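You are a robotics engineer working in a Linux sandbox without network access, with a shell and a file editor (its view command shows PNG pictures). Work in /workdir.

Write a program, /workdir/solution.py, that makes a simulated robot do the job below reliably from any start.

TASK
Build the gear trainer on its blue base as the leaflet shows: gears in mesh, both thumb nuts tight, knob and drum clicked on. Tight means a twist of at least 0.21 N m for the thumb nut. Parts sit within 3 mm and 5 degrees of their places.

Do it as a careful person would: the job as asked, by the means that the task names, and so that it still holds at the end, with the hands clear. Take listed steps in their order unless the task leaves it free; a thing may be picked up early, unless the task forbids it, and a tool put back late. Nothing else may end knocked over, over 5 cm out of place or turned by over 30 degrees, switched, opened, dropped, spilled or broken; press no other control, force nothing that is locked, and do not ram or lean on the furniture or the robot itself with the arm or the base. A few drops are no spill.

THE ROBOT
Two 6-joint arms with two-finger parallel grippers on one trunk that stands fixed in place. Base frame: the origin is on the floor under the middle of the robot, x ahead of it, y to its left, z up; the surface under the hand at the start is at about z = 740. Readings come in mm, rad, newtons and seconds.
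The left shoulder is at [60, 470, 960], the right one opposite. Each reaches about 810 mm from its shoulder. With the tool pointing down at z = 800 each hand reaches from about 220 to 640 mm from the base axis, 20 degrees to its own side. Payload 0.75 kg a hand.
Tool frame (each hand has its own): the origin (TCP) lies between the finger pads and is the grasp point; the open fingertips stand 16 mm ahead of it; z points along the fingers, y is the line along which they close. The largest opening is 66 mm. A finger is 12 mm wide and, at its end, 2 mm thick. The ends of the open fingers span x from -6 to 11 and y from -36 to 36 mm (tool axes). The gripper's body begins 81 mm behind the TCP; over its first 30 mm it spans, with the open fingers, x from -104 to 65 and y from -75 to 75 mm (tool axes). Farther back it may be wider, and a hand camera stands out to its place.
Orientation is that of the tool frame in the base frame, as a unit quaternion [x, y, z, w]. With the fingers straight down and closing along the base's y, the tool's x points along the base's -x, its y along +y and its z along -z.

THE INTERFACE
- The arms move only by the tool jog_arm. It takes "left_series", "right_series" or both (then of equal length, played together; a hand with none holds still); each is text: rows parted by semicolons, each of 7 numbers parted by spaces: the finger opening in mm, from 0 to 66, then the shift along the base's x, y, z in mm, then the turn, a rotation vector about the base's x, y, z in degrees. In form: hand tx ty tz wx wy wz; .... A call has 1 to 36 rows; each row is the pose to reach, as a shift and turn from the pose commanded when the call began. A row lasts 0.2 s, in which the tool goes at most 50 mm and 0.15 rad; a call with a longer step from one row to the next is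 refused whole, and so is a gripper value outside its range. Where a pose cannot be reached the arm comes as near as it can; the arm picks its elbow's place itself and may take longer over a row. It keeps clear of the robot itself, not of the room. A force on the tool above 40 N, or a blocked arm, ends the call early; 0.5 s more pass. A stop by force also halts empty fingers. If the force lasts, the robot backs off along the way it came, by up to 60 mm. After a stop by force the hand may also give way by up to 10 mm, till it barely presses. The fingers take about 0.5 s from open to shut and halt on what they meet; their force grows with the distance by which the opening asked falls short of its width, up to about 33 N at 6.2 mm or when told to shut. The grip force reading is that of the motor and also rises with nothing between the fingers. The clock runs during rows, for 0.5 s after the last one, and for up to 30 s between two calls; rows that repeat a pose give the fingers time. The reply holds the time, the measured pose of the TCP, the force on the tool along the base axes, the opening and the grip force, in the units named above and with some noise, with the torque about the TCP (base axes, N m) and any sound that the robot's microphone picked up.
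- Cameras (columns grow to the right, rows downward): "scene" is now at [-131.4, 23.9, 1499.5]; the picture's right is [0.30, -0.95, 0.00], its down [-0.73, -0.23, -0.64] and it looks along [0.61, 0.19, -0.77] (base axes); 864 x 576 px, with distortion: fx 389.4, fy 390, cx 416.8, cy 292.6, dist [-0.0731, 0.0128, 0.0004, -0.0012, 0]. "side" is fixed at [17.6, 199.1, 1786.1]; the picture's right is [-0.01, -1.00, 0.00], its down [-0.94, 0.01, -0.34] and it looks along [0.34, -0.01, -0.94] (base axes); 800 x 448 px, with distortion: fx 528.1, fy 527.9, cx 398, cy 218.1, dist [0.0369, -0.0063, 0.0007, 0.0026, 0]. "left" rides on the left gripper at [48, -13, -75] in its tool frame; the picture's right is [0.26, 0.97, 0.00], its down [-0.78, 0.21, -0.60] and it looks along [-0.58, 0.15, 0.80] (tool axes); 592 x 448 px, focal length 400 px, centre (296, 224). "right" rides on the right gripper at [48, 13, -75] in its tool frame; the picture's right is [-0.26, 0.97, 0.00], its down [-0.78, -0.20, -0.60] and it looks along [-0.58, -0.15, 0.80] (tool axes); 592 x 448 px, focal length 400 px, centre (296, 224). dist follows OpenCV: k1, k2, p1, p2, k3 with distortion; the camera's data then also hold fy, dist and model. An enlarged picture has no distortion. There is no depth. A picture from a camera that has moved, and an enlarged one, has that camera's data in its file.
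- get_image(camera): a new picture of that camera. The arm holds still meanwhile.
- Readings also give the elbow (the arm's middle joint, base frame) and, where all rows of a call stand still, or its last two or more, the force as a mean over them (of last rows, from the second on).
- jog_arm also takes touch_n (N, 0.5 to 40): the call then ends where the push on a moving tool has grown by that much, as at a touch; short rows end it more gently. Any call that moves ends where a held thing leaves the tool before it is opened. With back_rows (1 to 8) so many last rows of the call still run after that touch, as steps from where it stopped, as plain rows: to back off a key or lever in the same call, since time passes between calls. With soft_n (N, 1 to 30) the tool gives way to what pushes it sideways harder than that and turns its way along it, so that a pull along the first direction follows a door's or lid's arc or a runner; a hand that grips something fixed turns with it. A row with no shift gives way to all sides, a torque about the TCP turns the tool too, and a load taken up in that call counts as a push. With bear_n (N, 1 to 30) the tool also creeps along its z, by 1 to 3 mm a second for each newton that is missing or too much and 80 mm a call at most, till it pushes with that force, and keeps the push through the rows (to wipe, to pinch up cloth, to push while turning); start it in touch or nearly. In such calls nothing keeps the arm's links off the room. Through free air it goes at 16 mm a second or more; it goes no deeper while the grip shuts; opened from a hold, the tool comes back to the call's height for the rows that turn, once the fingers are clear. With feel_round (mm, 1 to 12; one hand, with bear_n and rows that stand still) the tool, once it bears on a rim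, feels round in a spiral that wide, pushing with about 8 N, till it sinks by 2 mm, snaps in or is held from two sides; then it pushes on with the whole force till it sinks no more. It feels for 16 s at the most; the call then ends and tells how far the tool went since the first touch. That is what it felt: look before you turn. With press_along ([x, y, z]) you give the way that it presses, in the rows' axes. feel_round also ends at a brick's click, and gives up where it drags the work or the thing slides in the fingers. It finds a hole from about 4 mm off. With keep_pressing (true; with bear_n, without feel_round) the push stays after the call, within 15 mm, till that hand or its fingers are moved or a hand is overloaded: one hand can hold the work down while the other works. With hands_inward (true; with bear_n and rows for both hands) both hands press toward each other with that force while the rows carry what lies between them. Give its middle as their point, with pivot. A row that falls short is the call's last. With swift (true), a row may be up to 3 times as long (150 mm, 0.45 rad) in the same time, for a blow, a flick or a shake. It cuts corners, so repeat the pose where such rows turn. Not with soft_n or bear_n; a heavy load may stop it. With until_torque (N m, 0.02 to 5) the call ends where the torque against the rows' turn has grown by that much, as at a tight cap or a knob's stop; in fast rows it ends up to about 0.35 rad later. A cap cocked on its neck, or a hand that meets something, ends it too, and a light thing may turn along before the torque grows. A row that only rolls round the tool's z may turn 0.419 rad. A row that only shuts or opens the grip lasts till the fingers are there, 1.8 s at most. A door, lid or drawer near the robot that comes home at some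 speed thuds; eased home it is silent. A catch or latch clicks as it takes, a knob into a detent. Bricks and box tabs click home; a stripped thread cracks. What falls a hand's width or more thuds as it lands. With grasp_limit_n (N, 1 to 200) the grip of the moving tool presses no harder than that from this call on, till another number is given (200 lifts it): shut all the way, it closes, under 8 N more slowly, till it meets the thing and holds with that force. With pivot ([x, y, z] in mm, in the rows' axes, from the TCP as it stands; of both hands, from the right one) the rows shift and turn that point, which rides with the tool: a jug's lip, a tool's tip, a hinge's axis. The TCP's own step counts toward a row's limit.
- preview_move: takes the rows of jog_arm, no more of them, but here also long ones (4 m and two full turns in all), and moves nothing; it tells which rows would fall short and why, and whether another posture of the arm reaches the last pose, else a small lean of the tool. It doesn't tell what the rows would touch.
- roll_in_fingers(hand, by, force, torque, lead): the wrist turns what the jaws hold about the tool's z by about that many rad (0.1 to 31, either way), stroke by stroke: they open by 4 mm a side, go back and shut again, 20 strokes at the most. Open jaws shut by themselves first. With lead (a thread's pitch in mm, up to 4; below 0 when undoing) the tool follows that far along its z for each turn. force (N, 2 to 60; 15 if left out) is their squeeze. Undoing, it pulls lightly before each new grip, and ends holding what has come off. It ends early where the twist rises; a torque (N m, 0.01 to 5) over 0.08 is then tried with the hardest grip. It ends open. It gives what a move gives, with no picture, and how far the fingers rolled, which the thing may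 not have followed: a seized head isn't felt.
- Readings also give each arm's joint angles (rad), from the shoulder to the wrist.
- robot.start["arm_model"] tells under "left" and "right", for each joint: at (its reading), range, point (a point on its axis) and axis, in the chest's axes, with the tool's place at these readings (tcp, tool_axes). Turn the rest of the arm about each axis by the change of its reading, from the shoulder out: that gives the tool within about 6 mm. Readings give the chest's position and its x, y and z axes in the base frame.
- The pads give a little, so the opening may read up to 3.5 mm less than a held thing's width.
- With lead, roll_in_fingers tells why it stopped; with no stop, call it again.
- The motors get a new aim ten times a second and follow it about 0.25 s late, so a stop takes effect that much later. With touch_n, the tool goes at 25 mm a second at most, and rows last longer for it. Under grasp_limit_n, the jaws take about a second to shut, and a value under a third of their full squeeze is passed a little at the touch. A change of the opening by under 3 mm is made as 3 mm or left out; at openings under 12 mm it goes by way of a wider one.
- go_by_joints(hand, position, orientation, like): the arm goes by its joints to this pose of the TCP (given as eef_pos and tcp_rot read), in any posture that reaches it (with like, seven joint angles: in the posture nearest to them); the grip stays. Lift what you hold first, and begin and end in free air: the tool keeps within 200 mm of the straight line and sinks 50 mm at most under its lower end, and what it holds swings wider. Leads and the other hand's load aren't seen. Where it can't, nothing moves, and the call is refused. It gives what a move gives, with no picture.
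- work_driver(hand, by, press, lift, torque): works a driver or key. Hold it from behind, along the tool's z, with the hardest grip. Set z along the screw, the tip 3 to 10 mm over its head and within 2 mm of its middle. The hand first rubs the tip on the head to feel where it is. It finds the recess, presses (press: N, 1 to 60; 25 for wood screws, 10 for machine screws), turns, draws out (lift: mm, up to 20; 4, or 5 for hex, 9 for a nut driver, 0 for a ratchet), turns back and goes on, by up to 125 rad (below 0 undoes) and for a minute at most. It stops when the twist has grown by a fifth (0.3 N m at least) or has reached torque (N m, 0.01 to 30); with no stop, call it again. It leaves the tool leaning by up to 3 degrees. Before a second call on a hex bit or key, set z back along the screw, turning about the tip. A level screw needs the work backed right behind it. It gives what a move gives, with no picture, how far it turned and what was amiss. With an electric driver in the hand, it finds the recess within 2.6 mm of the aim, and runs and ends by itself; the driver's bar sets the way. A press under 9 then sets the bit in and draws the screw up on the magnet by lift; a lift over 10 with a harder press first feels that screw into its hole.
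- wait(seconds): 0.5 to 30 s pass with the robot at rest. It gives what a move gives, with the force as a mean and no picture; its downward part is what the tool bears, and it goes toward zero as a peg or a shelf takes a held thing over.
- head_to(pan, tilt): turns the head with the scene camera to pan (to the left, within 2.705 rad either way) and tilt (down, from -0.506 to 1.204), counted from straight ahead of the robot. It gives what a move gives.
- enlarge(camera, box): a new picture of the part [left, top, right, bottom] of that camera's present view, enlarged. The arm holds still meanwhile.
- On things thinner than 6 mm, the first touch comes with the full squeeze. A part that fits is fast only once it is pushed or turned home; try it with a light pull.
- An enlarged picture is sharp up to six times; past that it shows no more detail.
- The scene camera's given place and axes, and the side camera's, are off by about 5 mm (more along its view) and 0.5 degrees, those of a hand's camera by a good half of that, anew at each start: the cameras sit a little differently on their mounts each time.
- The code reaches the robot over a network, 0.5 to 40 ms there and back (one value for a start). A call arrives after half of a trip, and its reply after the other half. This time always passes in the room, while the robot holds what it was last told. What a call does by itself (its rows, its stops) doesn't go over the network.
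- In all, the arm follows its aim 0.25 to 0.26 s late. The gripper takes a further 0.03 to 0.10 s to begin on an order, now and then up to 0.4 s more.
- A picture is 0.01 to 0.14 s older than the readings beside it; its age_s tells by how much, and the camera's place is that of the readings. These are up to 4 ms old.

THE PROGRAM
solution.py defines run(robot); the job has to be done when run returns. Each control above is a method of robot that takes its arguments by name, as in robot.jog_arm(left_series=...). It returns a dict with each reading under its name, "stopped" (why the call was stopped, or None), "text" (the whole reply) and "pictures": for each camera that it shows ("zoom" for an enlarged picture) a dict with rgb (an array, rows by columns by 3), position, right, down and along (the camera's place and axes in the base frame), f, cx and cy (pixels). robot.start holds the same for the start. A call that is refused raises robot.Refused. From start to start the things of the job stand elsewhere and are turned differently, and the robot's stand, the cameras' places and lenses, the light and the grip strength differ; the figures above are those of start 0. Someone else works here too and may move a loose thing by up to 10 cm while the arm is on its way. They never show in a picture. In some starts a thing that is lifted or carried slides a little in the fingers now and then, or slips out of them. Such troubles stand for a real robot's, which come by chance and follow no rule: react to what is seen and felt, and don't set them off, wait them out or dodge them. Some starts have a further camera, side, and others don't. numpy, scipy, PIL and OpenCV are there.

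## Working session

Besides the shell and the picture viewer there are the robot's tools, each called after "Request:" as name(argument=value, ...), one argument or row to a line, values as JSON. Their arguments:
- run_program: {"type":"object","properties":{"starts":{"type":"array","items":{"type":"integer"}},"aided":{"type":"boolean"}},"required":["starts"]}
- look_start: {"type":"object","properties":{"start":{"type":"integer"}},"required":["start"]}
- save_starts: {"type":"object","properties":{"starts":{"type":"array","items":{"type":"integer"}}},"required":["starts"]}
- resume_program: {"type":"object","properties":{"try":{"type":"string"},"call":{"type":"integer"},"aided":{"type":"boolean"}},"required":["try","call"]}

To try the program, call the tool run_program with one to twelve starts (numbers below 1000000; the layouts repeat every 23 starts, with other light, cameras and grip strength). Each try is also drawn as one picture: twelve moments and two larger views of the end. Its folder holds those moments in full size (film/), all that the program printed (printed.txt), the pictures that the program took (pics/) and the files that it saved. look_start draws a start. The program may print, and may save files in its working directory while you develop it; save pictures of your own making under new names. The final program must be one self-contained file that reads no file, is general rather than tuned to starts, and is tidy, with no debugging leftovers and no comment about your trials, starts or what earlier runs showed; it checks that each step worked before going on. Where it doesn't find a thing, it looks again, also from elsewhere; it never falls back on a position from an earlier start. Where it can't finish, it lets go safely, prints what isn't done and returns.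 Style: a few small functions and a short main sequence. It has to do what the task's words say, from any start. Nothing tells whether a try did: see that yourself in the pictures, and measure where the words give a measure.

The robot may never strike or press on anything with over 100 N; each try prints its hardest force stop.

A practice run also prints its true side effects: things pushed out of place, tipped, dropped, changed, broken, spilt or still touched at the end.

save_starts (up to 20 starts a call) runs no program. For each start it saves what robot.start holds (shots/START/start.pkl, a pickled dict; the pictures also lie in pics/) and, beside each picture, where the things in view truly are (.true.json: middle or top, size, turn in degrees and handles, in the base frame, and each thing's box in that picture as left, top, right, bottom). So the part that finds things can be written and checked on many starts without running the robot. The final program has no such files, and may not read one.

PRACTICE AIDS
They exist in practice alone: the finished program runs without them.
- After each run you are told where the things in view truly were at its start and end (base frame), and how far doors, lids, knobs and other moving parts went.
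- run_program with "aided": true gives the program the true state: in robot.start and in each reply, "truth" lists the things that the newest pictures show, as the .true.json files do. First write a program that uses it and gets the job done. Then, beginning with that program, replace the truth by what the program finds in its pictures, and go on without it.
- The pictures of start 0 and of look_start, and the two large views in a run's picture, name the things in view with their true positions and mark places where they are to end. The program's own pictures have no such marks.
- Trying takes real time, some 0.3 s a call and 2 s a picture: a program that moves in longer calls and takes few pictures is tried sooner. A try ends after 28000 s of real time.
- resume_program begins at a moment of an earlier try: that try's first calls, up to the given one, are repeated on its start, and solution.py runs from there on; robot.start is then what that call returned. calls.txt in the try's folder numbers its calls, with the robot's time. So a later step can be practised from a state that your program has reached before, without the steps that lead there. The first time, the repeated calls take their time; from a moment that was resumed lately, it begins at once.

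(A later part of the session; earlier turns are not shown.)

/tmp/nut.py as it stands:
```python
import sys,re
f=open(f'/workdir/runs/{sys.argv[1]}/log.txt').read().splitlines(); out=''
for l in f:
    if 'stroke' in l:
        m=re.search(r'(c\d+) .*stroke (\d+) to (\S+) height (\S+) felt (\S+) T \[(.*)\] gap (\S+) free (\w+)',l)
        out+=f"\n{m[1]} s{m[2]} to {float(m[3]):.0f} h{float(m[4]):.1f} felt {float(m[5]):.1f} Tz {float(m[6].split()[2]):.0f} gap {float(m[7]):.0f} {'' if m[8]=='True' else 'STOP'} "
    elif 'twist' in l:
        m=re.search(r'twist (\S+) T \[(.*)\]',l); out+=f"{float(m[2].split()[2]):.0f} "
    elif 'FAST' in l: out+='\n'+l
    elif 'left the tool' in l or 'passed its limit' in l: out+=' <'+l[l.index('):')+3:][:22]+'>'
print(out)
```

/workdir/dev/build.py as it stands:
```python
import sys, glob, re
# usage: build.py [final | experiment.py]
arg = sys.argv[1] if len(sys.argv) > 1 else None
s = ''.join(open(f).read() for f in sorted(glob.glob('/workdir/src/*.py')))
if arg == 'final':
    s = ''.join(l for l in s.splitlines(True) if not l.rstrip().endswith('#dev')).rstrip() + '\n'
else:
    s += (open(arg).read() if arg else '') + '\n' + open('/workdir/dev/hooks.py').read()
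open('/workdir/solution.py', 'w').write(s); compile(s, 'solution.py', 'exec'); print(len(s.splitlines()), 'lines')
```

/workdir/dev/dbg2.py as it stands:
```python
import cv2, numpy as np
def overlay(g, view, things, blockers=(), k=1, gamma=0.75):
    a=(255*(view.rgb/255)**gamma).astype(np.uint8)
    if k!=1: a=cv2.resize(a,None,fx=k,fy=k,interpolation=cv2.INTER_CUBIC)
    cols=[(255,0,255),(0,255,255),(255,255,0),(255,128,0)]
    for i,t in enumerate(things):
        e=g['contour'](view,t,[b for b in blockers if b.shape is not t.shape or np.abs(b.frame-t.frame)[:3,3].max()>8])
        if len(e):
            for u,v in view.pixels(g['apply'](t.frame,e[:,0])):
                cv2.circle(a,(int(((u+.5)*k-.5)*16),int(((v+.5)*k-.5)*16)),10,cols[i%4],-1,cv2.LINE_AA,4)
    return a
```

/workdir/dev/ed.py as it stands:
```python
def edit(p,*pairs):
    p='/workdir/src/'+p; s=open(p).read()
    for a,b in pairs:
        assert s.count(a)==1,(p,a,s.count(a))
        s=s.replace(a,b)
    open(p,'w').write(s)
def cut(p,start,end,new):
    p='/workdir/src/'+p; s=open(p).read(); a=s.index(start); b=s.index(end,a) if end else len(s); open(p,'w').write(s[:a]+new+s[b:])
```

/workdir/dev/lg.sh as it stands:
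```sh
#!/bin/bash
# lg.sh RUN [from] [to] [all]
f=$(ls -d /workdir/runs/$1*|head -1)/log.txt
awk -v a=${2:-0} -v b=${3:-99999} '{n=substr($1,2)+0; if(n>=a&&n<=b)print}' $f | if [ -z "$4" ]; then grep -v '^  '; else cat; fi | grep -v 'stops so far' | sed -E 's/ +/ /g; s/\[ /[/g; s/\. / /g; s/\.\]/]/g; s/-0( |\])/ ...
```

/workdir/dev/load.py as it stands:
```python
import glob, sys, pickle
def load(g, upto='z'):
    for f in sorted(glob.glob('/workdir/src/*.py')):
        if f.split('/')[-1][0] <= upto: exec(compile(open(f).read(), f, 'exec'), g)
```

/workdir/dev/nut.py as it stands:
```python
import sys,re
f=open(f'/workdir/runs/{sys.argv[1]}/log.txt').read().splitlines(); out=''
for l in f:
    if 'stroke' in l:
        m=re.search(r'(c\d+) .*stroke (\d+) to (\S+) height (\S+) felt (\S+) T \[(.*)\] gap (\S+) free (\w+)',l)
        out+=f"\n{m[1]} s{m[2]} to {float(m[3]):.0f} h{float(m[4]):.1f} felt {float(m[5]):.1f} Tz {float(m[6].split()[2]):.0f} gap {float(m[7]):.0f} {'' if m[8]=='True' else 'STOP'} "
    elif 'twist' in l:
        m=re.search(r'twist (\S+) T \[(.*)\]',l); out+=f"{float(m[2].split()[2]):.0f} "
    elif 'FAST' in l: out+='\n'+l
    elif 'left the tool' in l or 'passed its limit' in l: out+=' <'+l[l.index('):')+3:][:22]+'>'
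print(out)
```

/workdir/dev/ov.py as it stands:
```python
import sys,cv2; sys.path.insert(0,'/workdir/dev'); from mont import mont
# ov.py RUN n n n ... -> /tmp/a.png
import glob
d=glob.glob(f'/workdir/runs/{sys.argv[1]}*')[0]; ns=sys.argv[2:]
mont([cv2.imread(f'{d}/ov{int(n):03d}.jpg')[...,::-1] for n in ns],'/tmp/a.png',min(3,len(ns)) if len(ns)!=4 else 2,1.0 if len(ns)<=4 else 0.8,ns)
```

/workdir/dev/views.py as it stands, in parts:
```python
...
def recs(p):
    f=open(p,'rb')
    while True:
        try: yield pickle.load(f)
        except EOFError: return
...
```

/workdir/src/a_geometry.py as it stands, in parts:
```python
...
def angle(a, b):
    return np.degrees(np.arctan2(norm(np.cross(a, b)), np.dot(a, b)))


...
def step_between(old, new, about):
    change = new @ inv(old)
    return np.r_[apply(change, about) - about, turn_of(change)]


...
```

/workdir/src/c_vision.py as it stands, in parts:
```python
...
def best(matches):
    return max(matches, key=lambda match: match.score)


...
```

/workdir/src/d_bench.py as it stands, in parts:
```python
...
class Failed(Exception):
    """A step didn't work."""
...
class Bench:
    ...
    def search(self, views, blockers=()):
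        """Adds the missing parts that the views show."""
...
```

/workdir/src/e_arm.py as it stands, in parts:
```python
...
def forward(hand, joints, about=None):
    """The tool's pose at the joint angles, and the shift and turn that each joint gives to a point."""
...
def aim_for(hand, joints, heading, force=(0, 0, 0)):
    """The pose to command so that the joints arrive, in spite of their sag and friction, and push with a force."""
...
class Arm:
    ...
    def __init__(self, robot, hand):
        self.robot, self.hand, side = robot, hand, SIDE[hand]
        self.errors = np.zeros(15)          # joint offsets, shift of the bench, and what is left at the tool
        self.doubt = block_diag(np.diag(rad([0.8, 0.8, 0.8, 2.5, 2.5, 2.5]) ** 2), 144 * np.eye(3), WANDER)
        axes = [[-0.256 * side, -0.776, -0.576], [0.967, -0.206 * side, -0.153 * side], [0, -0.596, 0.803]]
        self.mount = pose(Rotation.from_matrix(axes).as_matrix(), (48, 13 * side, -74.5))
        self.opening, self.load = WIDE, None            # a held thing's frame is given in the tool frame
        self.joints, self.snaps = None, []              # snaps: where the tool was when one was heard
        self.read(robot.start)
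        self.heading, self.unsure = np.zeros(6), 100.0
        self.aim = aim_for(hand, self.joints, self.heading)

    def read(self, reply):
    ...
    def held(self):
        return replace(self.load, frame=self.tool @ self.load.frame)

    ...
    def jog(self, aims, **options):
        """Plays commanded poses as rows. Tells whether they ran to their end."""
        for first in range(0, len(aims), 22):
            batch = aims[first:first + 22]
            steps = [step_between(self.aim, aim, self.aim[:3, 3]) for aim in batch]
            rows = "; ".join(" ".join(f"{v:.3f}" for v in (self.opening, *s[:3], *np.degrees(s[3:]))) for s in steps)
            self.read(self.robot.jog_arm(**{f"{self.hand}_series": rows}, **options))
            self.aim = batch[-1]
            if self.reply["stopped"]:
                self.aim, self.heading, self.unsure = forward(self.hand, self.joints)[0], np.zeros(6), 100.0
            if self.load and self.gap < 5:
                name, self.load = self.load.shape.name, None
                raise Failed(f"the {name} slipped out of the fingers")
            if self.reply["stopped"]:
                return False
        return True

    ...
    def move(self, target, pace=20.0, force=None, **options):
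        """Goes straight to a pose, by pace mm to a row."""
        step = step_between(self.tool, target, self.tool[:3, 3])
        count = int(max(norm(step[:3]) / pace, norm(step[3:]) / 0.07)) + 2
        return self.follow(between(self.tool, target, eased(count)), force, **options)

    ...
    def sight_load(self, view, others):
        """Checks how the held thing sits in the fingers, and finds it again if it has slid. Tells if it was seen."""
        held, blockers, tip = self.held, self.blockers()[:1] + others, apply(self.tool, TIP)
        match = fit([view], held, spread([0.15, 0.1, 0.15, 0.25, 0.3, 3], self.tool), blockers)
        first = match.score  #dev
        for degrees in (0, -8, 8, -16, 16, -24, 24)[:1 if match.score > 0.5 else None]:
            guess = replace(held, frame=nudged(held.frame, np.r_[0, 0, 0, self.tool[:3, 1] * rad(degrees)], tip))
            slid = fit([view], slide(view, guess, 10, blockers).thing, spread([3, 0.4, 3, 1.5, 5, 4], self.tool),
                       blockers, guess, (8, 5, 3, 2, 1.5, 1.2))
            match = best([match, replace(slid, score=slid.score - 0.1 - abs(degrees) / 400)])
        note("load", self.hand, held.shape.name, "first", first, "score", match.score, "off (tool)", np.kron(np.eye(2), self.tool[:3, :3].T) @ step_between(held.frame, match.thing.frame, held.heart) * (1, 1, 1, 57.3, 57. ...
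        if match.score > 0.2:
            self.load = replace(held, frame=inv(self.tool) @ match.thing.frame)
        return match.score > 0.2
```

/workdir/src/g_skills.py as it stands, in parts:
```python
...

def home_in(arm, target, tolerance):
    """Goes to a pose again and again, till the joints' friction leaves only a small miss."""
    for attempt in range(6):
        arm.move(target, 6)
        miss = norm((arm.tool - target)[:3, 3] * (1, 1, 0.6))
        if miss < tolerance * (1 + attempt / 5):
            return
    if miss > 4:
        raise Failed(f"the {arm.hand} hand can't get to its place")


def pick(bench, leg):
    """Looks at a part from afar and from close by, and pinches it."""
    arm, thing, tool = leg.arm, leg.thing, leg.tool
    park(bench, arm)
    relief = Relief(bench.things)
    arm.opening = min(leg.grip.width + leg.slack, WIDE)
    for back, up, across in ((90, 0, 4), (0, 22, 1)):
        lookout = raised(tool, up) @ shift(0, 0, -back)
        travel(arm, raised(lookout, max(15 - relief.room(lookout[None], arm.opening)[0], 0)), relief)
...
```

```bash
cd /workdir && cat > /tmp/e.py <<'EOF'
exec(open('/workdir/dev/ed.py').read())
cut('g_skills.py', 'def home_in(', 'def pick(', '''def home_in(arm, target, tolerance):
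    """Goes to a pose again and again, till the joints' friction leaves only a small miss."""
    for attempt in range(9):
        arm.move(target, 6)
        if norm((arm.tool - target)[:3, 3] * (1, 1, 0.6)) < tolerance + attempt ** 2 / 18:
            return
    raise Failed(f"the {arm.hand} hand can't get to its place")


''')
edit('e_arm.py', ('''            match = best([match, replace(slid, score=slid.score - 0.1 - abs(degrees) / 400)])
''', '''            tipped = angle(held.frame[:3, 2], slid.thing.frame[:3, 2])
            match = best([match, replace(slid, score=slid.score - 0.1 - tipped / 350)])
'''))
EOF
python /tmp/e.py; python dev/build.py; python dev/nut.py 021_start3 | tail -32; dev/lg.sh 021_start3 515 531 all | cut -c1-190; dev/lg.sh 021_start3 578 586 all | cut -c1-190
```

```text
1757 lines
c436 s0 to 154 h1.1 felt -0.6 Tz 1 gap 26  
c442 s0 to -74 h1.1 felt -0.4 Tz 8 gap 27  
c443 s0 to 7 h0.8 felt -0.8 Tz 6 gap 27  
c444 s0 to 89 h0.5 felt -1.1 Tz -3 gap 27  
c445 s0 to 152 h0.2 felt -1.2 Tz 29 gap 26  40 
c449 t908 FAST 1.00 [ 0.  0.  0.  0.  0.  0. 40.] counted 0.00 seen [0.1 0.  0.5]
c483 s0 to -26 h7.5 felt 6.2 Tz 2 gap 26  
c484 s0 to 103 h7.0 felt 5.8 Tz 5 gap 26  
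c485 s0 to 154 h6.6 felt 5.7 Tz 8 gap 26  
c491 s0 to -26 h6.4 felt 5.3 Tz 4 gap 26  
c492 s0 to 103 h6.0 felt 5.2 Tz 10 gap 26  
c493 s0 to 155 h5.5 felt 4.8 Tz 6 gap 26  
c500 s0 to -92 h5.3 felt 5.3 Tz -4 gap 27 STOP 4 6 3 8 4 10 
c507 s0 to 45 h5.1 felt 8.9 Tz 6 gap 26  
c508 s0 to 154 h4.7 felt 8.7 Tz 8 gap 26  
c515 s0 to -103 h4.3 felt 1.9 Tz -2 gap 27 STOP 8 7 8 8 8 5  <the force on the tool > <the force on the tool >
c522 s0 to 24 h4.1 felt 2.3 Tz -2 gap 27 STOP 10 7 6 4 5 3 
c529 s0 to 154 h3.7 felt 5.5 Tz 7 gap 26  
c536 s0 to -26 h3.3 felt 1.4 Tz 4 gap 27  
c537 s0 to 104 h2.8 felt 0.6 Tz 6 gap 27  
c538 s0 to 154 h2.4 felt 0.8 Tz 11 gap 27  
c544 s0 to -110 h2.2 felt 1.6 Tz -3 gap 27 STOP 3 7 5 8 4 5 
c551 s0 to 26 h2.0 felt 2.0 Tz 9 gap 27  
c552 s0 to 108 h1.6 felt 5.6 Tz 7 gap 27  
c553 s0 to 154 h1.3 felt 5.8 Tz 5 gap 27  
c560 s0 to -115 h1.2 felt -0.1 Tz -2 gap 26 STOP 8 5 7 8 3 9 
c567 s0 to -87 h1.0 felt 0.2 Tz -1 gap 26 STOP 4 7 7 5 5 9 
c574 s0 to 3 h0.9 felt 0.4 Tz 8 gap 26  
c575 s0 to 85 h0.7 felt 4.4 Tz 3 gap 26  
c576 s0 to 153 h0.4 felt 4.3 Tz 2 gap 26  
c582 s0 to -75 h0.1 felt -3.8 Tz 48 gap 26  55 
c586 t1249 FAST 1.00 [ 0.  0.  0.  0.  0.  0.  0. 55.] counted 0.00 seen [-0.1 -0.5  0.7]
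c515 t1072 TEXT stopped in row 12 (right hand): the torque grew by the amount asked
 c515 t1072 move right [0 0 0] miss [-4.4 -1.3 -0.4 0.1 -0.1 77.6] q [-3.9 26.4 -52.9 -0.7 28.3 1350.9] hd [-1 1 -1 -1 1 1] F [-5.8 -7.2 -2.1] gap 26.60 stopped in row 12 (right hand): the t
c515 t1072 stroke 0 to -102.73 height 4.30 felt 1.95 T [2 -26 -2] gap 26.60 free False
c516 t1073 twist -102.03 T [28 -13 8] gap 26.60
c517 t1074 twist -101.06 T [41 -17 7] gap 26.60
c518 t1076 twist -99.30 T [12 -20 8] gap 26.60
c519 t1077 twist -98.15 T [29 -11 8] gap 26.60
c520 t1078 twist -97.07 T [24 -1 8] gap 26.60
c521 t1079 twist -95.51 T [23 -3 5] gap 26.60
c522 t1087 TEXT stopped in row 21 (right hand): the force on the tool passed its limit at 40 N
 c522 t1087 move right [0 0 0] miss [0.3 0.9 0 -2 0.9 10.5] q [-6.2 -57.9 113.1 15.8 -90.3 175.5] hd [-1 -1 1 0 -1 1] F [-9.1 -9.3 -2.3] gap 26.60 stopped in row 21 (right hand): the force o
c522 t1087 stroke 0 to 24.01 height 4.12 felt 2.29 T [2 -24 -2] gap 26.60 free False
c523 t1088 twist 24.90 T [7 6 10] gap 26.60
c524 t1089 twist 25.91 T [7 13 7] gap 26.60
c525 t1090 twist 27.34 T [12 15 6] gap 26.60
c526 t1091 twist 28.61 T [5 14 4] gap 26.60
c527 t1092 twist 29.79 T [6 17 5] gap 26.60
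c528 t1094 twist 31.02 T [11 14 3] gap 26.60
 c529 t1099 move right [0 0 0] miss [-0.2 -0.3 3.9 -1.8 0.3 0.8] q [-5.8 -26.9 65.1 17 -64.7 5.5] hd [1 -1 1 1 -1 1] F [0 -1 -18.1] gap 26.20 
c529 t1099 stroke 0 to 154.48 height 3.71 felt 5.53 T [2 -8 7] gap 26.20 free True
 c579 t1237 move right free miss [3.6 2.7 15.4 1.5 0.2 0 ] q [8.6 7.5 37.1 -20.6 -27.1 11.9] hd [-1 -1 1 -1 -1 -1] F [1.2 2.2 -4.5] gap 42.20 
 c580 t1238 move right free miss [-0.7 0.5 -1.8 0.1 0.5 0.2] q [0.8 -6.4 6.4 -6.8 -4.5 6.3] hd [1 1 1 -1 -1 1] F [1.2 1 3.5] gap 42.20 
 c582 t1245 move right [0 0 0] miss [-1.8 2.5 -2.1 0 0.3 3.5] q [-4.1 -11.3 15 -3.1 -7.6 57.9] hd [1 1 -1 -1 1 1] F [-2 -3.1 1.6] gap 26.20 
c582 t1245 stroke 0 to -75.35 height 0.14 felt -3.77 T [-27 9 48] gap 26.20 free True
c583 t1246 twist -74.11 T [-3 22 55] gap 26.20
c584 t1248 TEXT right hand out of reach: row 1 (row 1: the arm is stretched; short by 0.0 mm and 0.052 rad)
 c585 t1249 move right free miss [1.1 1.2 3.7 0.6 -0.5 3.5] q [0.3 8.2 -3.3 -0.8 7.5 61.7] hd [1 -1 -1 -1 1 1] F [-0.9 -0.3 -4.1] gap 42.20 
c586 t1249 sight right base span 2.74 rough 0.74 score 0.80 off [0.3 0 -0.1 0 0 0 ] [ov147 n586]
c586 t1249 sight right thumb nut span 12.80 rough 0.24 score 0.57 off [-0.1 -0.6 -2.3 0.2 0 0 ] [ov148 n586]
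c586 t1249 FAST 1.00 [0 0 0 0 0 0 0 55] counted 0.00 seen [-0.1 -0.5 0.7]
c586 t1249 CHECKPOINT 14 cpu 55.70
c586 t1249 LEG knob 48.00 [353.3 -262.2 748.5] tilt 0.12 right 5.13 last lean 39.99 slack 18
```

```bash
cd /workdir && grep -h "TEXT" runs/021_start3/log.txt | cut -d' ' -f4- | sed -E 's/row [0-9]+/row N/' | sort | uniq -c | sort -rn | head -8 | cut -c1-330; cat > /tmp/st.py <<'EOF'
import glob,re,numpy as np
for run in sorted(glob.glob('/workdir/runs/021*')+glob.glob('/workdir/runs/019*')):
    kind=None; out=[]
    for l in open(run+'/log.txt'):
        if 'TEXT stopped' in l: kind=('torque' if 'torque grew' in l else 'force' if 'limit' in l else 'other') if kind is None else kind+'+'
        m=re.search(r'move (\w+) free miss \[(.*?)\]',l)
        if m and kind: out.append(f"{kind}:{m[1][0]}{np.array(m[2].split(),float)[:3]}"); kind=None
    print(run[-11:],' '.join(out).replace('  ',' ')[:420])
EOF
python /tmp/st.py
```

```text
      5 stopped in row N (right hand): the torque grew by the amount asked; the commanded pose is now the measured one
      2 heard: snap
      1 stopped in row N (right hand): the force on the tool passed its limit at 40 N (the readings are from after the stop); the commanded pose is now the measured one
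      1 right hand out of reach, approached as far as the arm can: row N (row 1: the arm is stretched; short by 0.0 mm and 0.052 rad)
/019_start0 torque:l[ 3.2 -1.8 7. ] torque:l[ 2.6 -4.3 14.7] torque:l[ 3.4 -3.4 14.3] torque:l[ 2.6 -2.8 13.3] torque:l[ 3.3 -3.2 14.5] torque:l[ 3. -2.9 13.3] torque:l[ 2.9 -3. 12.2]
/019_start1 other:l[ 1.7 -1.7 3.3] other:l[ 3. -2.4 7.8]
/019_start2 torque:l[ 3.7 -2.4 11. ] torque:l[ 3.4 -3.9 11. ] force:l[ 6.7 0.4 12.9] torque:r[ 3.2 3.3 14.7] torque:r[ 2.9 3.4 15.3] torque:r[ 3.5 3.7 13.4]
/019_start4 other:r[ 5.  3.8 17.5] other:r[ 3.6 2.9 13.7] torque:r[ 3.3 3.1 13.6] torque:r[4. 2.6 8. ]
/019_start5 torque:l[ 4.4 -2.9 19.8] torque:l[ 4.4 -2.8 13.8] torque:l[ 3.6 -3.1 13.4] torque:r[ 3.4 3.7 21.5] torque:r[ 2.8 2.2 13.7] torque:r[ 3.2 3.2 19.3] torque:r[ 3.3 2.8 15.4] torque:r[ 3.3 3.7 15.3] other:r[ 4.9 2.6 15.1] other:r[ 3.5 4. 19.3] torque:r[ 5.1 -4.4 14.4] other:r[ 3.8 3. 15.4] other:r[ 3.2 3.8 18.2] force:r[ 5.1 2.1 17.1] other:r[ 4.6 3.6 23.2] force:r[ 4.1 1.8 15.8] torque:r[ 3.4 2.5 12.6] force:l[ 157.5 -3
/019_start7 torque:l[ 4.5 -3.7 19.5] torque:l[ 4.9 -1.9 19. ] torque:l[ 4.4 -1.6 15.3] torque:l[ 4.8 -4.3 20.6] torque:l[ 2.9 -2.7 12.9] torque:r[ 3.9 2.3 13.7]
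/021_start1 torque:l[ 4.6 -3. 11.2] torque:l[ 3.7 -3.6 10.9] torque:l[ 4. -3.7 10.6] torque:l[ 3.3 -3.2 10.3] torque:r[ 3.2 3.3 14.4] force:r[-0.6 -0.1 10.6] force:r[ 0.5 0.2 13.5]
021_start10 torque:r[ 2.2 2. 13.3]
/021_start3 torque:r[ 3.2 3.5 16.6] torque+:r[ 2.5 1.1 16.6] torque:r[ 3.8 3.7 15.8] torque+:r[ 3.6 2.7 15.4]
/021_start6 
/021_start8 torque:r[ 3.3 4.1 13.8] torque:r[ 2.9 3.2 14.3] torque:r[ 2.4 4. 14.4] torque:r[ 4.  3. 14.6] torque:r[ 3.6 3.8 15. ] torque:r[ 2.4 2.8 13.5] torque:r[ 3.9 4.2 13.2]
/021_start9 torque:l[ 4.3 -3.1 13.4]
```

```bash
cd /workdir && cat > /tmp/t2.py <<'EOF'
exec(open('/workdir/dev/views.py').read())
for run in ['021_start3','021_start8','021_start1','019_start7','019_start4']:
    rows=list(recs(f'/workdir/runs/{run}/moves.pkl')); pend=None
    for a,b in zip(rows,rows[1:]):
        hand, first, want, aim, got, heading, free, F, T, load, n, miss, unsure = b
        if free and unsure==100 and a[0]==hand and not a[6]:
            q=first
            sag=step_between(forward(hand,q)[0],aim_for(hand,q,np.zeros(6)),forward(hand,q)[0][:3,3])
            print(run,hand,'miss',miss*(1,1,1,57,57,57),'sag',sag*(1,1,1,57,57,57))
EOF
python /tmp/t2.py | head -30
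```

```text
021_start3 right miss [ 3.21  3.48 16.64  1.53  0.18 -0.17] sag [ 3.21  3.53 17.66  1.47 -1.35 -0.  ]
021_start3 right miss [ 2.45  1.07 16.63 -0.47  0.81 -0.14] sag [ 3.24  3.47 17.61  1.47 -1.35  0.  ]
021_start3 right miss [ 3.81  3.68 15.8   1.53 -0.4   0.16] sag [ 3.2   3.52 17.73  1.47 -1.35 -0.  ]
021_start3 right miss [ 3.62  2.68 15.41  1.52  0.18  0.04] sag [ 3.3   3.61 17.69  1.47 -1.35 -0.  ]
021_start8 right miss [ 3.35  4.09 13.8  -0.78 -0.9   0.26] sag [ 3.21  3.55 17.74  1.46 -1.31  0.  ]
021_start8 right miss [ 2.86  3.21 14.32 -0.76 -1.02  0.02] sag [ 3.28  3.62 17.7   1.46 -1.32  0.  ]
021_start8 right miss [ 2.44  4.05 14.4   1.64  0.02  0.12] sag [ 3.19  3.62 17.81  1.48 -1.32 -0.  ]
021_start8 right miss [ 4.03  3.   14.63 -0.94 -0.71 -0.56] sag [ 3.32  3.68 17.79  1.47 -1.32  0.  ]
021_start8 right miss [ 3.6   3.83 15.02  1.22 -0.99  0.1 ] sag [ 3.55  4.01 17.6   1.47 -1.3  -0.  ]
021_start8 right miss [ 2.42  2.84 13.54  1.12 -0.99  1.14] sag [ 3.54  4.01 17.51  1.47 -1.3  -0.  ]
021_start8 right miss [ 3.9   4.24 13.2   1.18 -1.23  1.  ] sag [ 3.52  3.97 17.57  1.47 -1.3  -0.  ]
021_start1 left miss [ 4.55 -2.97 11.16 -0.97  0.72 -0.39] sag [ 3.98 -3.14 13.27 -1.08 -1.36 -0.01]
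021_start1 left miss [ 3.72 -3.63 10.85 -0.43 -1.51  0.47] sag [ 4.   -3.13 13.36 -1.08 -1.36 -0.03]
021_start1 left miss [ 3.97 -3.66 10.64 -0.35 -1.18  0.08] sag [ 4.08 -3.19 13.32 -1.08 -1.36 -0.02]
021_start1 left miss [ 3.32 -3.19 10.25 -0.87 -0.89  0.86] sag [ 4.3  -3.33 13.06 -1.06 -1.36 -0.02]
021_start1 right miss [ 3.21  3.28 14.43  1.58 -0.36 -0.24] sag [ 3.25  3.61 17.73  1.47 -1.34 -0.  ]
021_start1 right miss [-0.63 -0.12 10.59  0.01  0.   -0.11] sag [ 3.47  3.79 18.76  1.48 -1.36 -0.  ]
021_start1 right miss [ 0.48  0.18 13.5   0.17 -0.19 -0.  ] sag [ 3.57  3.85 18.76  1.47 -1.37  0.  ]
019_start7 left miss [ 4.47 -3.7  19.5  -0.3  -2.04  0.47] sag [ 3.94 -3.17 17.16 -1.23 -1.51 -0.01]
019_start7 left miss [ 4.85 -1.86 18.99  0.21 -1.57 -0.21] sag [ 3.99 -3.21 17.29 -1.23 -1.51 -0.01]
019_start7 left miss [ 4.41 -1.64 15.33  0.38 -1.53 -0.16] sag [ 4.08 -3.3  17.18 -1.23 -1.51 -0.01]
019_start7 left miss [ 4.76 -4.29 20.64  0.64 -1.78  0.46] sag [ 4.14 -3.33 17.24 -1.23 -1.51 -0.01]
019_start7 left miss [ 2.88 -2.66 12.87 -0.8  -1.04  0.29] sag [ 4.16 -3.43 16.96 -1.23 -1.48 -0.01]
019_start7 right miss [ 3.88  2.25 13.7   0.88 -1.35  1.45] sag [ 3.9   3.27 17.74  1.28 -1.51  0.01]
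019_start4 right miss [ 3.3   3.07 13.57  1.06 -1.03  2.1 ] sag [ 3.46  3.81 17.86  1.48 -1.34  0.  ]
019_start4 right miss [ 4.01  2.59  8.    0.61 -1.09  1.08] sag [ 4.47  2.58 10.92  0.79 -1.36  0.  ]
```

```bash
cd /workdir && cat > /tmp/e.py <<'EOF'
exec(open('/workdir/dev/ed.py').read())
edit('e_arm.py', ('''        self.heading, self.unsure = np.zeros(6), 100.0
        self.aim = aim_for(hand, self.joints, self.heading)
''', '''        self.aim = self.heading = self.unsure = None
        self.reset_aim()

    def reset_aim(self):
        """Takes the commanded pose to be the one that holds the arm where it is."""
        self.heading, self.unsure = np.zeros(6), 100.0
        self.aim = aim_for(self.hand, self.joints, self.heading)
'''), ('''                self.aim, self.heading, self.unsure = forward(self.hand, self.joints)[0], np.zeros(6), 100.0
''', '''                self.reset_aim()
'''))
EOF
python /tmp/e.py; python dev/build.py
```

```text
1762 lines
```

Request:
run_program(
  starts=[11,5,24,27,30,25],
)

```text
start 11: the program ran to its end; ended at 945 s after 329 calls; force stops 0; side effects: none; picture: runs/023_start11/film.png
truly, at the start (base frame, mm): brass bush middle [315.0, 206.0, 748.0], turned 91.0 degrees; brass bush middle [593.0, -39.0, 748.0], turned 75.0 degrees; brass bush middle [318.0, 87.0, 748.0], turned -141.0 degrees; brass bush middle [358.0, -122.0, 748.0], turned -71.0 degrees; brass bush middle [393.0, 187.0, 748.0], turned -63.0 degrees; brass bush middle [409.0, -70.0, 748.0], turned 163.0 degrees; red gear shaft middle [314.0, -244.0, 782.0], turned -116.0 degrees; white gear shaft middle [653.0, 128.0, 772.0], turned -48.0 degrees; green gear shaft middle [449.0, 117.0, 782.0], turned 9.0 degrees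; bearing bridge middle [550.0, -451.0, 745.0], turned 91.0 degrees; spacer pillar middle [394.0, -194.0, 762.0], turned -136.0 degrees; spacer pillar middle [372.0, -251.0, 762.0], turned 25.0 degrees; thumb nut middle [623.0, -377.0, 747.0], turned 90.0 degrees; thumb nut middle [608.0, -266.0, 747.0], turned 135.0 degrees; hand knob middle [393.0, -446.0, 748.0], turned 174.0 degrees; output drum middle [646.0, -203.0, 748.0], turned 115.0 degrees
truly, at the end (base frame, mm): brass bush middle [315.0, 206.0, 748.0], turned 91.0 degrees; brass bush middle [593.0, -39.0, 748.0], turned 75.0 degrees; brass bush middle [497.0, -238.0, 757.0], turned 162.0 degrees; brass bush middle [497.0, -190.0, 757.0], turned -90.0 degrees; brass bush middle [393.0, 187.0, 748.0], turned -63.0 degrees; brass bush middle [497.0, -142.0, 757.0], turned 150.0 degrees; red gear shaft middle [314.0, -244.0, 782.0], turned -116.0 degrees; white gear shaft middle [653.0, 128.0, 772.0], turned -48.0 degrees; green gear shaft middle [449.0, 117.0, 782.0], turned 9.0 degrees; bearing bridge middle [550.0, -451.0, 745.0], turned 91.0 degrees; spacer pillar middle [394.0, -194.0, 762.0], turned -136.0 degrees; spacer pillar middle [372.0, -251.0, 762.0], turned 25.0 degrees; thumb nut middle [623.0, -377.0, 747.0], turned 90.0 degrees; thumb nut middle [608.0, -266.0, 747.0], turned 135.0 degrees; hand knob middle [393.0, -446.0, 748.0], turned 174.0 degrees; output drum middle [646.0, -203.0, 748.0], turned 115.0 degrees
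Trying again: the bush isn't where it was
Trying again: the white gear isn't where it was
Trying again: the white gear isn't where it was
Trying again: no white gear is to be found
Trying again: the white gear isn't where it was
Trying again: no white gear is to be found
Trying again: the white gear isn't where it was
Trying again: no white gear is to be found
Not finished, as no white gear is to be found. Still to do: white gear, red gear, green gear, pillar, pillar, bridge, bush, bush, bush, thumb nut, thumb nut, knob, drum

start 5: the program ran to its end; ended at 1517 s after 752 calls; force stops 0; side effects: none; picture: runs/023_start5/film.png
truly, at the start (base frame, mm): brass bush middle [384.0, 199.0, 748.0], turned -17.0 degrees; brass bush middle [604.0, 167.0, 748.0], turned 60.0 degrees; brass bush middle [440.0, 222.0, 748.0], turned -38.0 degrees; brass bush middle [314.0, 235.0, 748.0], turned -53.0 degrees; brass bush middle [650.0, 405.0, 748.0], turned 109.0 degrees; brass bush middle [337.0, -157.0, 748.0], turned 12.0 degrees; red gear shaft middle [557.0, 101.0, 782.0], turned -49.0 degrees; white gear shaft middle [434.0, 32.0, 776.0], turned 65.0 degrees; green gear shaft middle [494.0, 393.0, 782.0], turned -42.0 degrees; bearing bridge middle [352.0, 11.0, 745.0], turned -89.0 degrees; spacer pillar middle [407.0, -244.0, 762.0], turned 37.0 degrees; spacer pillar middle [438.0, -355.0, 762.0], turned -64.0 degrees; thumb nut middle [416.0, -111.0, 747.0], turned 94.0 degrees; thumb nut middle [486.0, -252.0, 747.0], turned 98.0 degrees; hand knob middle [592.0, -276.0, 748.0], turned 157.0 degrees; output drum middle [640.0, -148.0, 748.0], turned -25.0 degrees
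truly, at the end (base frame, mm): brass bush middle [497.0, 58.0, 811.0], turned -79.0 degrees; brass bush middle [497.0, 10.0, 811.0], turned 45.0 degrees; brass bush middle [497.0, 58.0, 757.0], turned -57.0 degrees; brass bush middle [497.0, -38.0, 811.0], turned 140.0 degrees; brass bush middle [497.0, 10.0, 757.0], turned 70.0 degrees; brass bush middle [497.0, -38.0, 757.0], turned 37.0 degrees; red gear shaft middle [497.0, 58.0, 792.0], turned -57.0 degrees; white gear shaft middle [497.0, 10.0, 786.0], turned 72.0 degrees; green gear shaft middle [497.0, -38.0, 792.0], turned 138.0 degrees; bearing bridge middle [497.0, 10.0, 806.0], turned -90.0 degrees; spacer pillar middle [497.0, -94.0, 780.0], turned 77.0 degrees; spacer pillar middle [497.0, 114.0, 780.0], turned 2.0 degrees; thumb nut middle [497.0, 114.0, 818.0], turned 177.0 degrees; thumb nut middle [497.0, -94.0, 818.0], turned 107.0 degrees; hand knob middle [497.0, 58.0, 831.0], turned 137.0 degrees; output drum middle [497.0, -38.0, 831.0], turned 22.0 degrees

start 24: the program ran to its end; ended at 1393 s after 657 calls; force stops 0; side effects: none; picture: runs/023_start24/film.png
truly, at the start (base frame, mm): brass bush middle [239.0, 271.0, 748.0], turned -106.0 degrees; brass bush middle [401.0, 433.0, 748.0], turned -141.0 degrees; brass bush middle [569.0, 236.0, 748.0], turned 49.0 degrees; brass bush middle [605.0, 365.0, 748.0], turned -138.0 degrees; brass bush middle [358.0, 253.0, 748.0], turned 134.0 degrees; brass bush middle [283.0, 417.0, 748.0], turned -121.0 degrees; red gear shaft middle [315.0, 160.0, 756.0], turned -49.0 degrees; white gear shaft middle [314.0, 336.0, 776.0], turned 71.0 degrees; green gear shaft middle [573.0, 140.0, 782.0], turned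 31.0 degrees; bearing bridge middle [259.0, 18.0, 745.0], turned 98.0 degrees; spacer pillar middle [608.0, 17.0, 762.0], turned -61.0 degrees; spacer pillar middle [371.0, -353.0, 762.0], turned -176.0 degrees; thumb nut middle [253.0, -292.0, 747.0], turned -144.0 degrees; thumb nut middle [539.0, 34.0, 747.0], turned 7.0 degrees; hand knob middle [436.0, -266.0, 748.0], turned -120.0 degrees; output drum middle [652.0, -110.0, 748.0], turned 38.0 degrees
truly, at the end (base frame, mm): brass bush middle [447.0, 12.0, 811.0], turned -8.0 degrees; brass bush middle [447.0, 108.0, 757.0], turned -173.0 degrees; brass bush middle [447.0, 60.0, 757.0], turned 22.0 degrees; brass bush middle [447.0, 12.0, 757.0], turned -178.0 degrees; brass bush middle [447.0, 59.0, 811.0], turned 173.0 degrees; brass bush middle [447.0, 108.0, 811.0], turned -86.0 degrees; red gear shaft middle [447.0, 108.0, 792.0], turned 54.0 degrees; white gear shaft middle [447.0, 60.0, 786.0], turned 110.0 degrees; green gear shaft middle [447.0, 12.0, 792.0], turned 7.0 degrees; bearing bridge middle [447.0, 60.0, 806.0], turned 90.0 degrees; spacer pillar middle [447.0, 163.0, 780.0], turned -141.0 degrees; spacer pillar middle [447.0, -45.0, 780.0], turned -83.0 degrees; thumb nut middle [447.0, -44.0, 818.0], turned 93.0 degrees; thumb nut middle [447.0, 164.0, 818.0], turned 9.0 degrees; hand knob middle [447.0, 108.0, 831.0], turned 151.0 degrees; output drum middle [447.0, 12.0, 831.0], turned 132.0 degrees

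start 27: the program ran to its end; ended at 1859 s after 950 calls; force stops 2, the hardest at 40 N; side effects: none; picture: runs/023_start27/film.png
truly, at the start (base frame, mm): brass bush middle [357.0, -13.0, 748.0], turned -100.0 degrees; brass bush middle [376.0, 121.0, 748.0], turned 128.0 degrees; brass bush middle [535.0, -51.0, 748.0], turned -79.0 degrees; brass bush middle [261.0, 256.0, 748.0], turned -17.0 degrees; brass bush middle [528.0, -187.0, 748.0], turned -116.0 degrees; brass bush middle [352.0, -98.0, 748.0], turned 131.0 degrees; red gear shaft middle [536.0, 4.0, 756.0], turned -37.0 degrees; white gear shaft middle [616.0, 176.0, 772.0], turned -143.0 degrees; green gear shaft middle [446.0, 234.0, 770.0], turned -146.0 degrees; bearing bridge middle [253.0, -9.0, 745.0], turned 77.0 degrees; spacer pillar middle [363.0, -168.0, 762.0], turned -8.0 degrees; spacer pillar middle [541.0, -533.0, 762.0], turned 147.0 degrees; thumb nut middle [368.0, -347.0, 747.0], turned 55.0 degrees; thumb nut middle [359.0, -287.0, 747.0], turned -55.0 degrees; hand knob middle [595.0, -278.0, 748.0], turned 81.0 degrees; output drum middle [599.0, -194.0, 748.0], turned 115.0 degrees
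truly, at the end (base frame, mm): brass bush middle [446.0, -92.0, 759.0], turned -116.0 degrees; brass bush middle [303.0, -29.0, 748.0], turned -14.0 degrees; brass bush middle [453.0, -141.0, 809.0], turned -120.0 degrees; brass bush middle [261.0, 256.0, 748.0], turned -17.0 degrees; brass bush middle [447.0, -188.0, 757.0], turned -116.0 degrees; brass bush middle [447.0, -140.0, 758.0], turned 117.0 degrees; red gear shaft middle [441.0, -90.0, 794.0], turned 132.0 degrees; white gear shaft middle [450.0, -141.0, 787.0], turned 147.0 degrees; green gear shaft middle [447.0, -188.0, 792.0], turned -41.0 degrees; bearing bridge middle [437.0, -87.0, 806.0], turned 75.0 degrees; spacer pillar middle [447.0, -244.0, 780.0], turned -22.0 degrees; spacer pillar middle [448.0, -36.0, 780.0], turned -146.0 degrees; thumb nut middle [368.0, -347.0, 747.0], turned 55.0 degrees; thumb nut middle [359.0, -287.0, 747.0], turned -55.0 degrees; hand knob middle [595.0, -278.0, 748.0], turned 81.0 degrees; output drum middle [599.0, -194.0, 748.0], turned 115.0 degrees
Trying again: the fingers missed the white gear
Trying again: the left arm was stopped on its way: stopped in row 7 (left hand): the force on the tool passed its limit at 40 N (the readings are from after the stop); the commanded pose is now the measured one
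Trying again: the left arm was stopped on its way: stopped in row 7 (left hand): the force on the tool passed its limit at 40 N (the readings are from after the stop); the commanded pose is now the measured one
Trying again: the right hand can't get to its place
Trying again: the bridge slipped out of the fingers
Trying again: no bridge is to be found
Trying again: the bridge isn't where it was
Trying again: the bush doesn't go in
Trying again: the bush doesn't go in
Trying again: the bush can't be put down in this grip
Trying again: the bush doesn't go in
Trying again: the bush doesn't go in
Trying again: the bush doesn't go in
Trying again: the bush can't be put down in this grip
Not finished, as the bush can't be put down in this grip. Still to do: bush, bush, thumb nut, thumb nut, knob, drum

start 30: the program ran to its end; ended at 1551 s after 717 calls; force stops 1, the hardest at 42 N; side effects: none; picture: runs/023_start30/film.png
truly, at the start (base frame, mm): brass bush middle [474.0, 187.0, 748.0], turned 130.0 degrees; brass bush middle [335.0, 289.0, 748.0], turned -106.0 degrees; brass bush middle [643.0, 113.0, 748.0], turned 129.0 degrees; brass bush middle [452.0, 411.0, 748.0], turned 57.0 degrees; brass bush middle [710.0, 336.0, 748.0], turned 174.0 degrees; brass bush middle [332.0, 379.0, 748.0], turned 29.0 degrees; red gear shaft middle [577.0, 95.0, 782.0], turned -50.0 degrees; white gear shaft middle [378.0, 161.0, 776.0], turned 65.0 degrees; green gear shaft middle [457.0, 269.0, 782.0], turned 93.0 degrees; bearing bridge middle [339.0, -22.0, 745.0], turned -121.0 degrees; spacer pillar middle [633.0, 21.0, 762.0], turned -173.0 degrees; spacer pillar middle [408.0, -409.0, 762.0], turned 154.0 degrees; thumb nut middle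 [421.0, -330.0, 747.0], turned -20.0 degrees; thumb nut middle [473.0, -315.0, 747.0], turned -17.0 degrees; hand knob middle [623.0, -145.0, 748.0], turned -31.0 degrees; output drum middle [561.0, -321.0, 748.0], turned 23.0 degrees
truly, at the end (base frame, mm): brass bush middle [497.0, 10.0, 757.0], turned 78.0 degrees; brass bush middle [497.0, 10.0, 811.0], turned 79.0 degrees; brass bush middle [497.0, -38.0, 811.0], turned 171.0 degrees; brass bush middle [497.0, 58.0, 757.0], turned 113.0 degrees; brass bush middle [497.0, 57.0, 811.0], turned 157.0 degrees; brass bush middle [497.0, -38.0, 757.0], turned -159.0 degrees; red gear shaft middle [497.0, 57.0, 792.0], turned -74.0 degrees; white gear shaft middle [497.0, 10.0, 786.0], turned 115.0 degrees; green gear shaft middle [497.0, -38.0, 792.0], turned -86.0 degrees; bearing bridge middle [497.0, 10.0, 806.0], turned -90.0 degrees; spacer pillar middle [498.0, 114.0, 780.0], turned 145.0 degrees; spacer pillar middle [497.0, -94.0, 780.0], turned 129.0 degrees; thumb nut middle [497.0, 114.0, 818.0], turned -93.0 degrees; thumb nut middle [497.0, -94.0, 818.0], turned -22.0 degrees; hand knob middle [497.0, 57.0, 831.0], turned -73.0 degrees; output drum middle [497.0, -38.0, 831.0], turned 41.0 degrees
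Trying again: the thumb nut isn't where it was
Trying again: the drum isn't fast

start 25: the program ran to its end; ended at 1441 s after 660 calls; force stops 0; side effects: none; picture: runs/023_start25/film.png
truly, at the start (base frame, mm): brass bush middle [416.0, 200.0, 748.0], turned -61.0 degrees; brass bush middle [257.0, 417.0, 748.0], turned 90.0 degrees; brass bush middle [484.0, 241.0, 748.0], turned 59.0 degrees; brass bush middle [286.0, 270.0, 748.0], turned 35.0 degrees; brass bush middle [540.0, 44.0, 748.0], turned 55.0 degrees; brass bush middle [358.0, -38.0, 748.0], turned -80.0 degrees; red gear shaft middle [683.0, 296.0, 782.0], turned -129.0 degrees; white gear shaft middle [585.0, 180.0, 776.0], turned 15.0 degrees; green gear shaft middle [491.0, 439.0, 782.0], turned -29.0 degrees; bearing bridge middle [295.0, 116.0, 745.0], turned -64.0 degrees; spacer pillar middle [556.0, -68.0, 762.0], turned 38.0 degrees; spacer pillar middle [506.0, -55.0, 762.0], turned -76.0 degrees; thumb nut middle [300.0, -265.0, 747.0], turned 47.0 degrees; thumb nut middle [463.0, -103.0, 747.0], turned -4.0 degrees; hand knob middle [297.0, -104.0, 748.0], turned 37.0 degrees; output drum middle [450.0, -242.0, 748.0], turned 8.0 degrees
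truly, at the end (base frame, mm): brass bush middle [447.0, 108.0, 757.0], turned -34.0 degrees; brass bush middle [447.0, 108.0, 811.0], turned 65.0 degrees; brass bush middle [447.0, 60.0, 757.0], turned 45.0 degrees; brass bush middle [447.0, 60.0, 811.0], turned 154.0 degrees; brass bush middle [447.0, 12.0, 811.0], turned 71.0 degrees; brass bush middle [447.0, 12.0, 757.0], turned -64.0 degrees; red gear shaft middle [447.0, 108.0, 792.0], turned -166.0 degrees; white gear shaft middle [447.0, 60.0, 786.0], turned -8.0 degrees; green gear shaft middle [447.0, 12.0, 792.0], turned -102.0 degrees; bearing bridge middle [447.0, 60.0, 806.0], turned -90.0 degrees; spacer pillar middle [447.0, -44.0, 780.0], turned 43.0 degrees; spacer pillar middle [447.0, 164.0, 780.0], turned -22.0 degrees; thumb nut middle [447.0, 164.0, 818.0], turned 105.0 degrees; thumb nut middle [447.0, -44.0, 818.0], turned -26.0 degrees; hand knob middle [447.0, 108.0, 831.0], turned 62.0 degrees; output drum middle [447.0, 12.0, 831.0], turned -24.0 degrees
Trying again: the bush isn't where it was
```

```bash
cd /workdir && dev/lg.sh 023_start11 85 200 | grep -v "sight .* base\|sink" | cut -c1-170 | head -40
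```

```text
c86 t182 load right bush first 0.38 score 0.66 off (tool) [1 0 -0.7 -0.1 -0.8 0 ] [ov029 n86]
c88 t184 load right bush first 0.70 score 0.70 off (tool) [0 0 0 0 0 0] [ov031 n88]
c95 t192 sight right bush span 12.77 rough 0.75 score 0.80 off [0.3 0.1 0.4 0.1 -0.1 0 ] [ov033 n95]
c95 t192 DONE bush 0.32 0.45 0.10
c95 t192 CHECKPOINT 2 cpu 34.11
c95 t192 LEG bush -48.00 [296.7 94.8 750.9] tilt 0.04 right 0.75 last lean -15.04 slack 18
c97 t203 sight right bush span 20 rough 0.74 score 0.65 off [2 2.4 0.1 0 0 0 ] [ov034 n97]
c99 t206 sight right bush span 5.26 rough 0.76 score 0.68 off [-0.1 -0.1 0.3 0 0 0 ] [ov035 n99]
c104 t213 gripped bush gap 24.80 force 32.80 in tool [7.2 0.3 26.9] planned [8.3 0 26.9]
c104 t213 turn 0.27 clash 0.00
c107 t219 load right bush first 0.56 score 0.65 off (tool) [0.4 -0.1 -1.1 0.2 -0.8 -0.4] [ov037 n107]
c109 t221 load right bush first 0.69 score 0.69 off (tool) [0 0 0 0 0 0] [ov039 n109]
c117 t231 sight right bush span 12.81 rough 0.65 score 0.76 off [0 0.3 0.9 0 -0.1 0 ] [ov041 n117]
c117 t231 DONE bush 0.24 0.87 0.14
c117 t231 CHECKPOINT 3 cpu 40.99
c117 t231 LEG white gear 0 [626.9 141.6 767.5] tilt 37.20 left 17.00 [277.3 45.3 743.5] lean 32.80 slack 18
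c123 t254 sight left white gear span 20 rough 0.05 score 0.18 off [2.5 -6.4 0.5 -0.9 -1.5 1.4] [ov042 n123]
c123 t254 TROUBLE the white gear isn't where it was
c123 t254 CHECKPOINT 3 cpu 57.51
c129 t286 sight right white gear span 12.77 rough 0.02 score 0.06 off [0 0.1 -0.1 -0.1 -0.2 -3.7] [ov044 n129]
c137 t294 look round ['white gear'] 120 0
c140 t305 look round ['white gear'] -120 0
c142 t308 look round ['white gear'] 120 170
c144 t316 look round ['white gear'] -120 170
c149 t333 LEG white gear 0 [601.3 94.1 765.2] tilt 38.62 left 17.90 [277.3 45.3 743.5] lean 37.25 slack 18
c152 t353 sight left white gear span 20 rough 0.08 score 0.13 off [17 9.7 1.4 -1 0.8 3.3] [ov045 n152]
c152 t353 TROUBLE the white gear isn't where it was
c152 t353 CHECKPOINT 3 cpu 92.85
c158 t383 sight right white gear span 12.77 rough 0.02 score 0.07 off [0 0 0.6 0 0 -0.5] [ov047 n158]
c166 t391 look round ['white gear'] 120 0
c169 t402 look round ['white gear'] -120 0
c171 t406 look round ['white gear'] 120 170
c173 t418 look round ['white gear'] -120 170
c178 t435 look round ['white gear'] 120 340
c180 t450 look round ['white gear'] -120 340
c182 t457 look round ['white gear'] 120 -170
c185 t480 look round ['white gear'] -120 -170
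c187 t484 look round ['white gear'] 120 -340
c189 t488 look round ['white gear'] -120 -340
c191 t492 TROUBLE no white gear is to be found
```

```bash
cd /workdir && python dev/ov.py 023_start11 42 45; cat dev/offline.py; sed -n 1,12p runs/023_start11/calls.txt; ls runs/023_start11/pics | head -24
```

```text
import sys; sys.path.insert(0,'/workdir/dev')
from load import *; load(globals(),sys.argv[1] if len(sys.argv)>1 and sys.argv[1].isalpha() else 'z'); import time, json
from dbg2 import overlay; from mont import mont
np.set_printoptions(linewidth=200,suppress=True,precision=1)
class Replay:
    def __init__(s,n):
        s.start,s.log=pickle.load(open(f'/workdir/runs/012_start{n}/log.pkl','rb')); s.z=[l for l in s.log if l['name']=='enlarge']
    def get_image(s,camera): return [l for l in s.log if l['name']=='get_image'][0]['r']
    def enlarge(s,camera,box): return min(s.z,key=lambda l:np.abs(np.array(l['kw']['box'])-box).sum())['r']
def truth(n):
    th={}
    for c in ('scene','side','left','right'):
        try:
            for t in json.load(open(f'/workdir/shots/{n}/pics/000_{c}.true.json'))['things']: th[(t['name'],tuple(t['centre']))]=t
        except FileNotFoundError: pass
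    return list(th.values())
def centre(t): c=t.shape.corners; return apply(t.frame,(c.min(0)+c.max(0))/2)
if __name__=='__main__':
    for n in [int(a) for a in sys.argv[2:]] or range(12):
        t0=time.time(); b=Bench(Replay(n),[]); b.find_fixtures(); t1=time.time(); b.survey(); t2=time.time(); T=truth(n); out=[]; E=[]
        for t in b.loose():
            c=[u for u in T if t.shape.name in u['name']]; u=min(c,key=lambda u:norm(centre(t)-u['centre'])) if c else dict(centre=centre(t),tilt=0); E.append((t,centre(t)-u['centre'],u['tilt']))
        m=np.median([e[1] for e in E],0)
        print(n,f'{t1-t0:.1f}s {t2-t1:.1f}s found',len(E),'missing',[s.name for s in PARTS if b.missing(s)],'offset',m,'min score',round(min(t.score for t in b.loose()),2))
        for t,e,tl in E:
            if norm(e-m)>4 or abs(t.tilt-tl)>4 or t.score<.5: print('    ',t.shape.name,centre(t),e-m,round(t.tilt),tl,round(t.score,2))
        pickle.dump([(t.shape.name,t.frame,t.loose) for t in b.things],open(f'/tmp/bench{n}.pkl','wb'))
1 4.6 s jog_arm
2 7.1 s jog_arm
3 7.2 s get_image
4 7.3 s enlarge
5 7.7 s enlarge
6 8.0 s enlarge
7 8.3 s enlarge
8 8.3 s enlarge
9 8.4 s enlarge
10 8.5 s enlarge
11 8.5 s enlarge
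12 8.6 s enlarge
000_left.json
000_left.png
000_right.json
000_right.png
000_scene.json
000_scene.png
000_side.json
000_side.png
004_scene.json
004_scene.png
005_zoom.json
005_zoom.png
006_zoom.json
006_zoom.png
007_zoom.json
007_zoom.png
008_zoom.json
008_zoom.png
009_zoom.json
009_zoom.png
010_zoom.json
010_zoom.png
011_zoom.json
011_zoom.png
```

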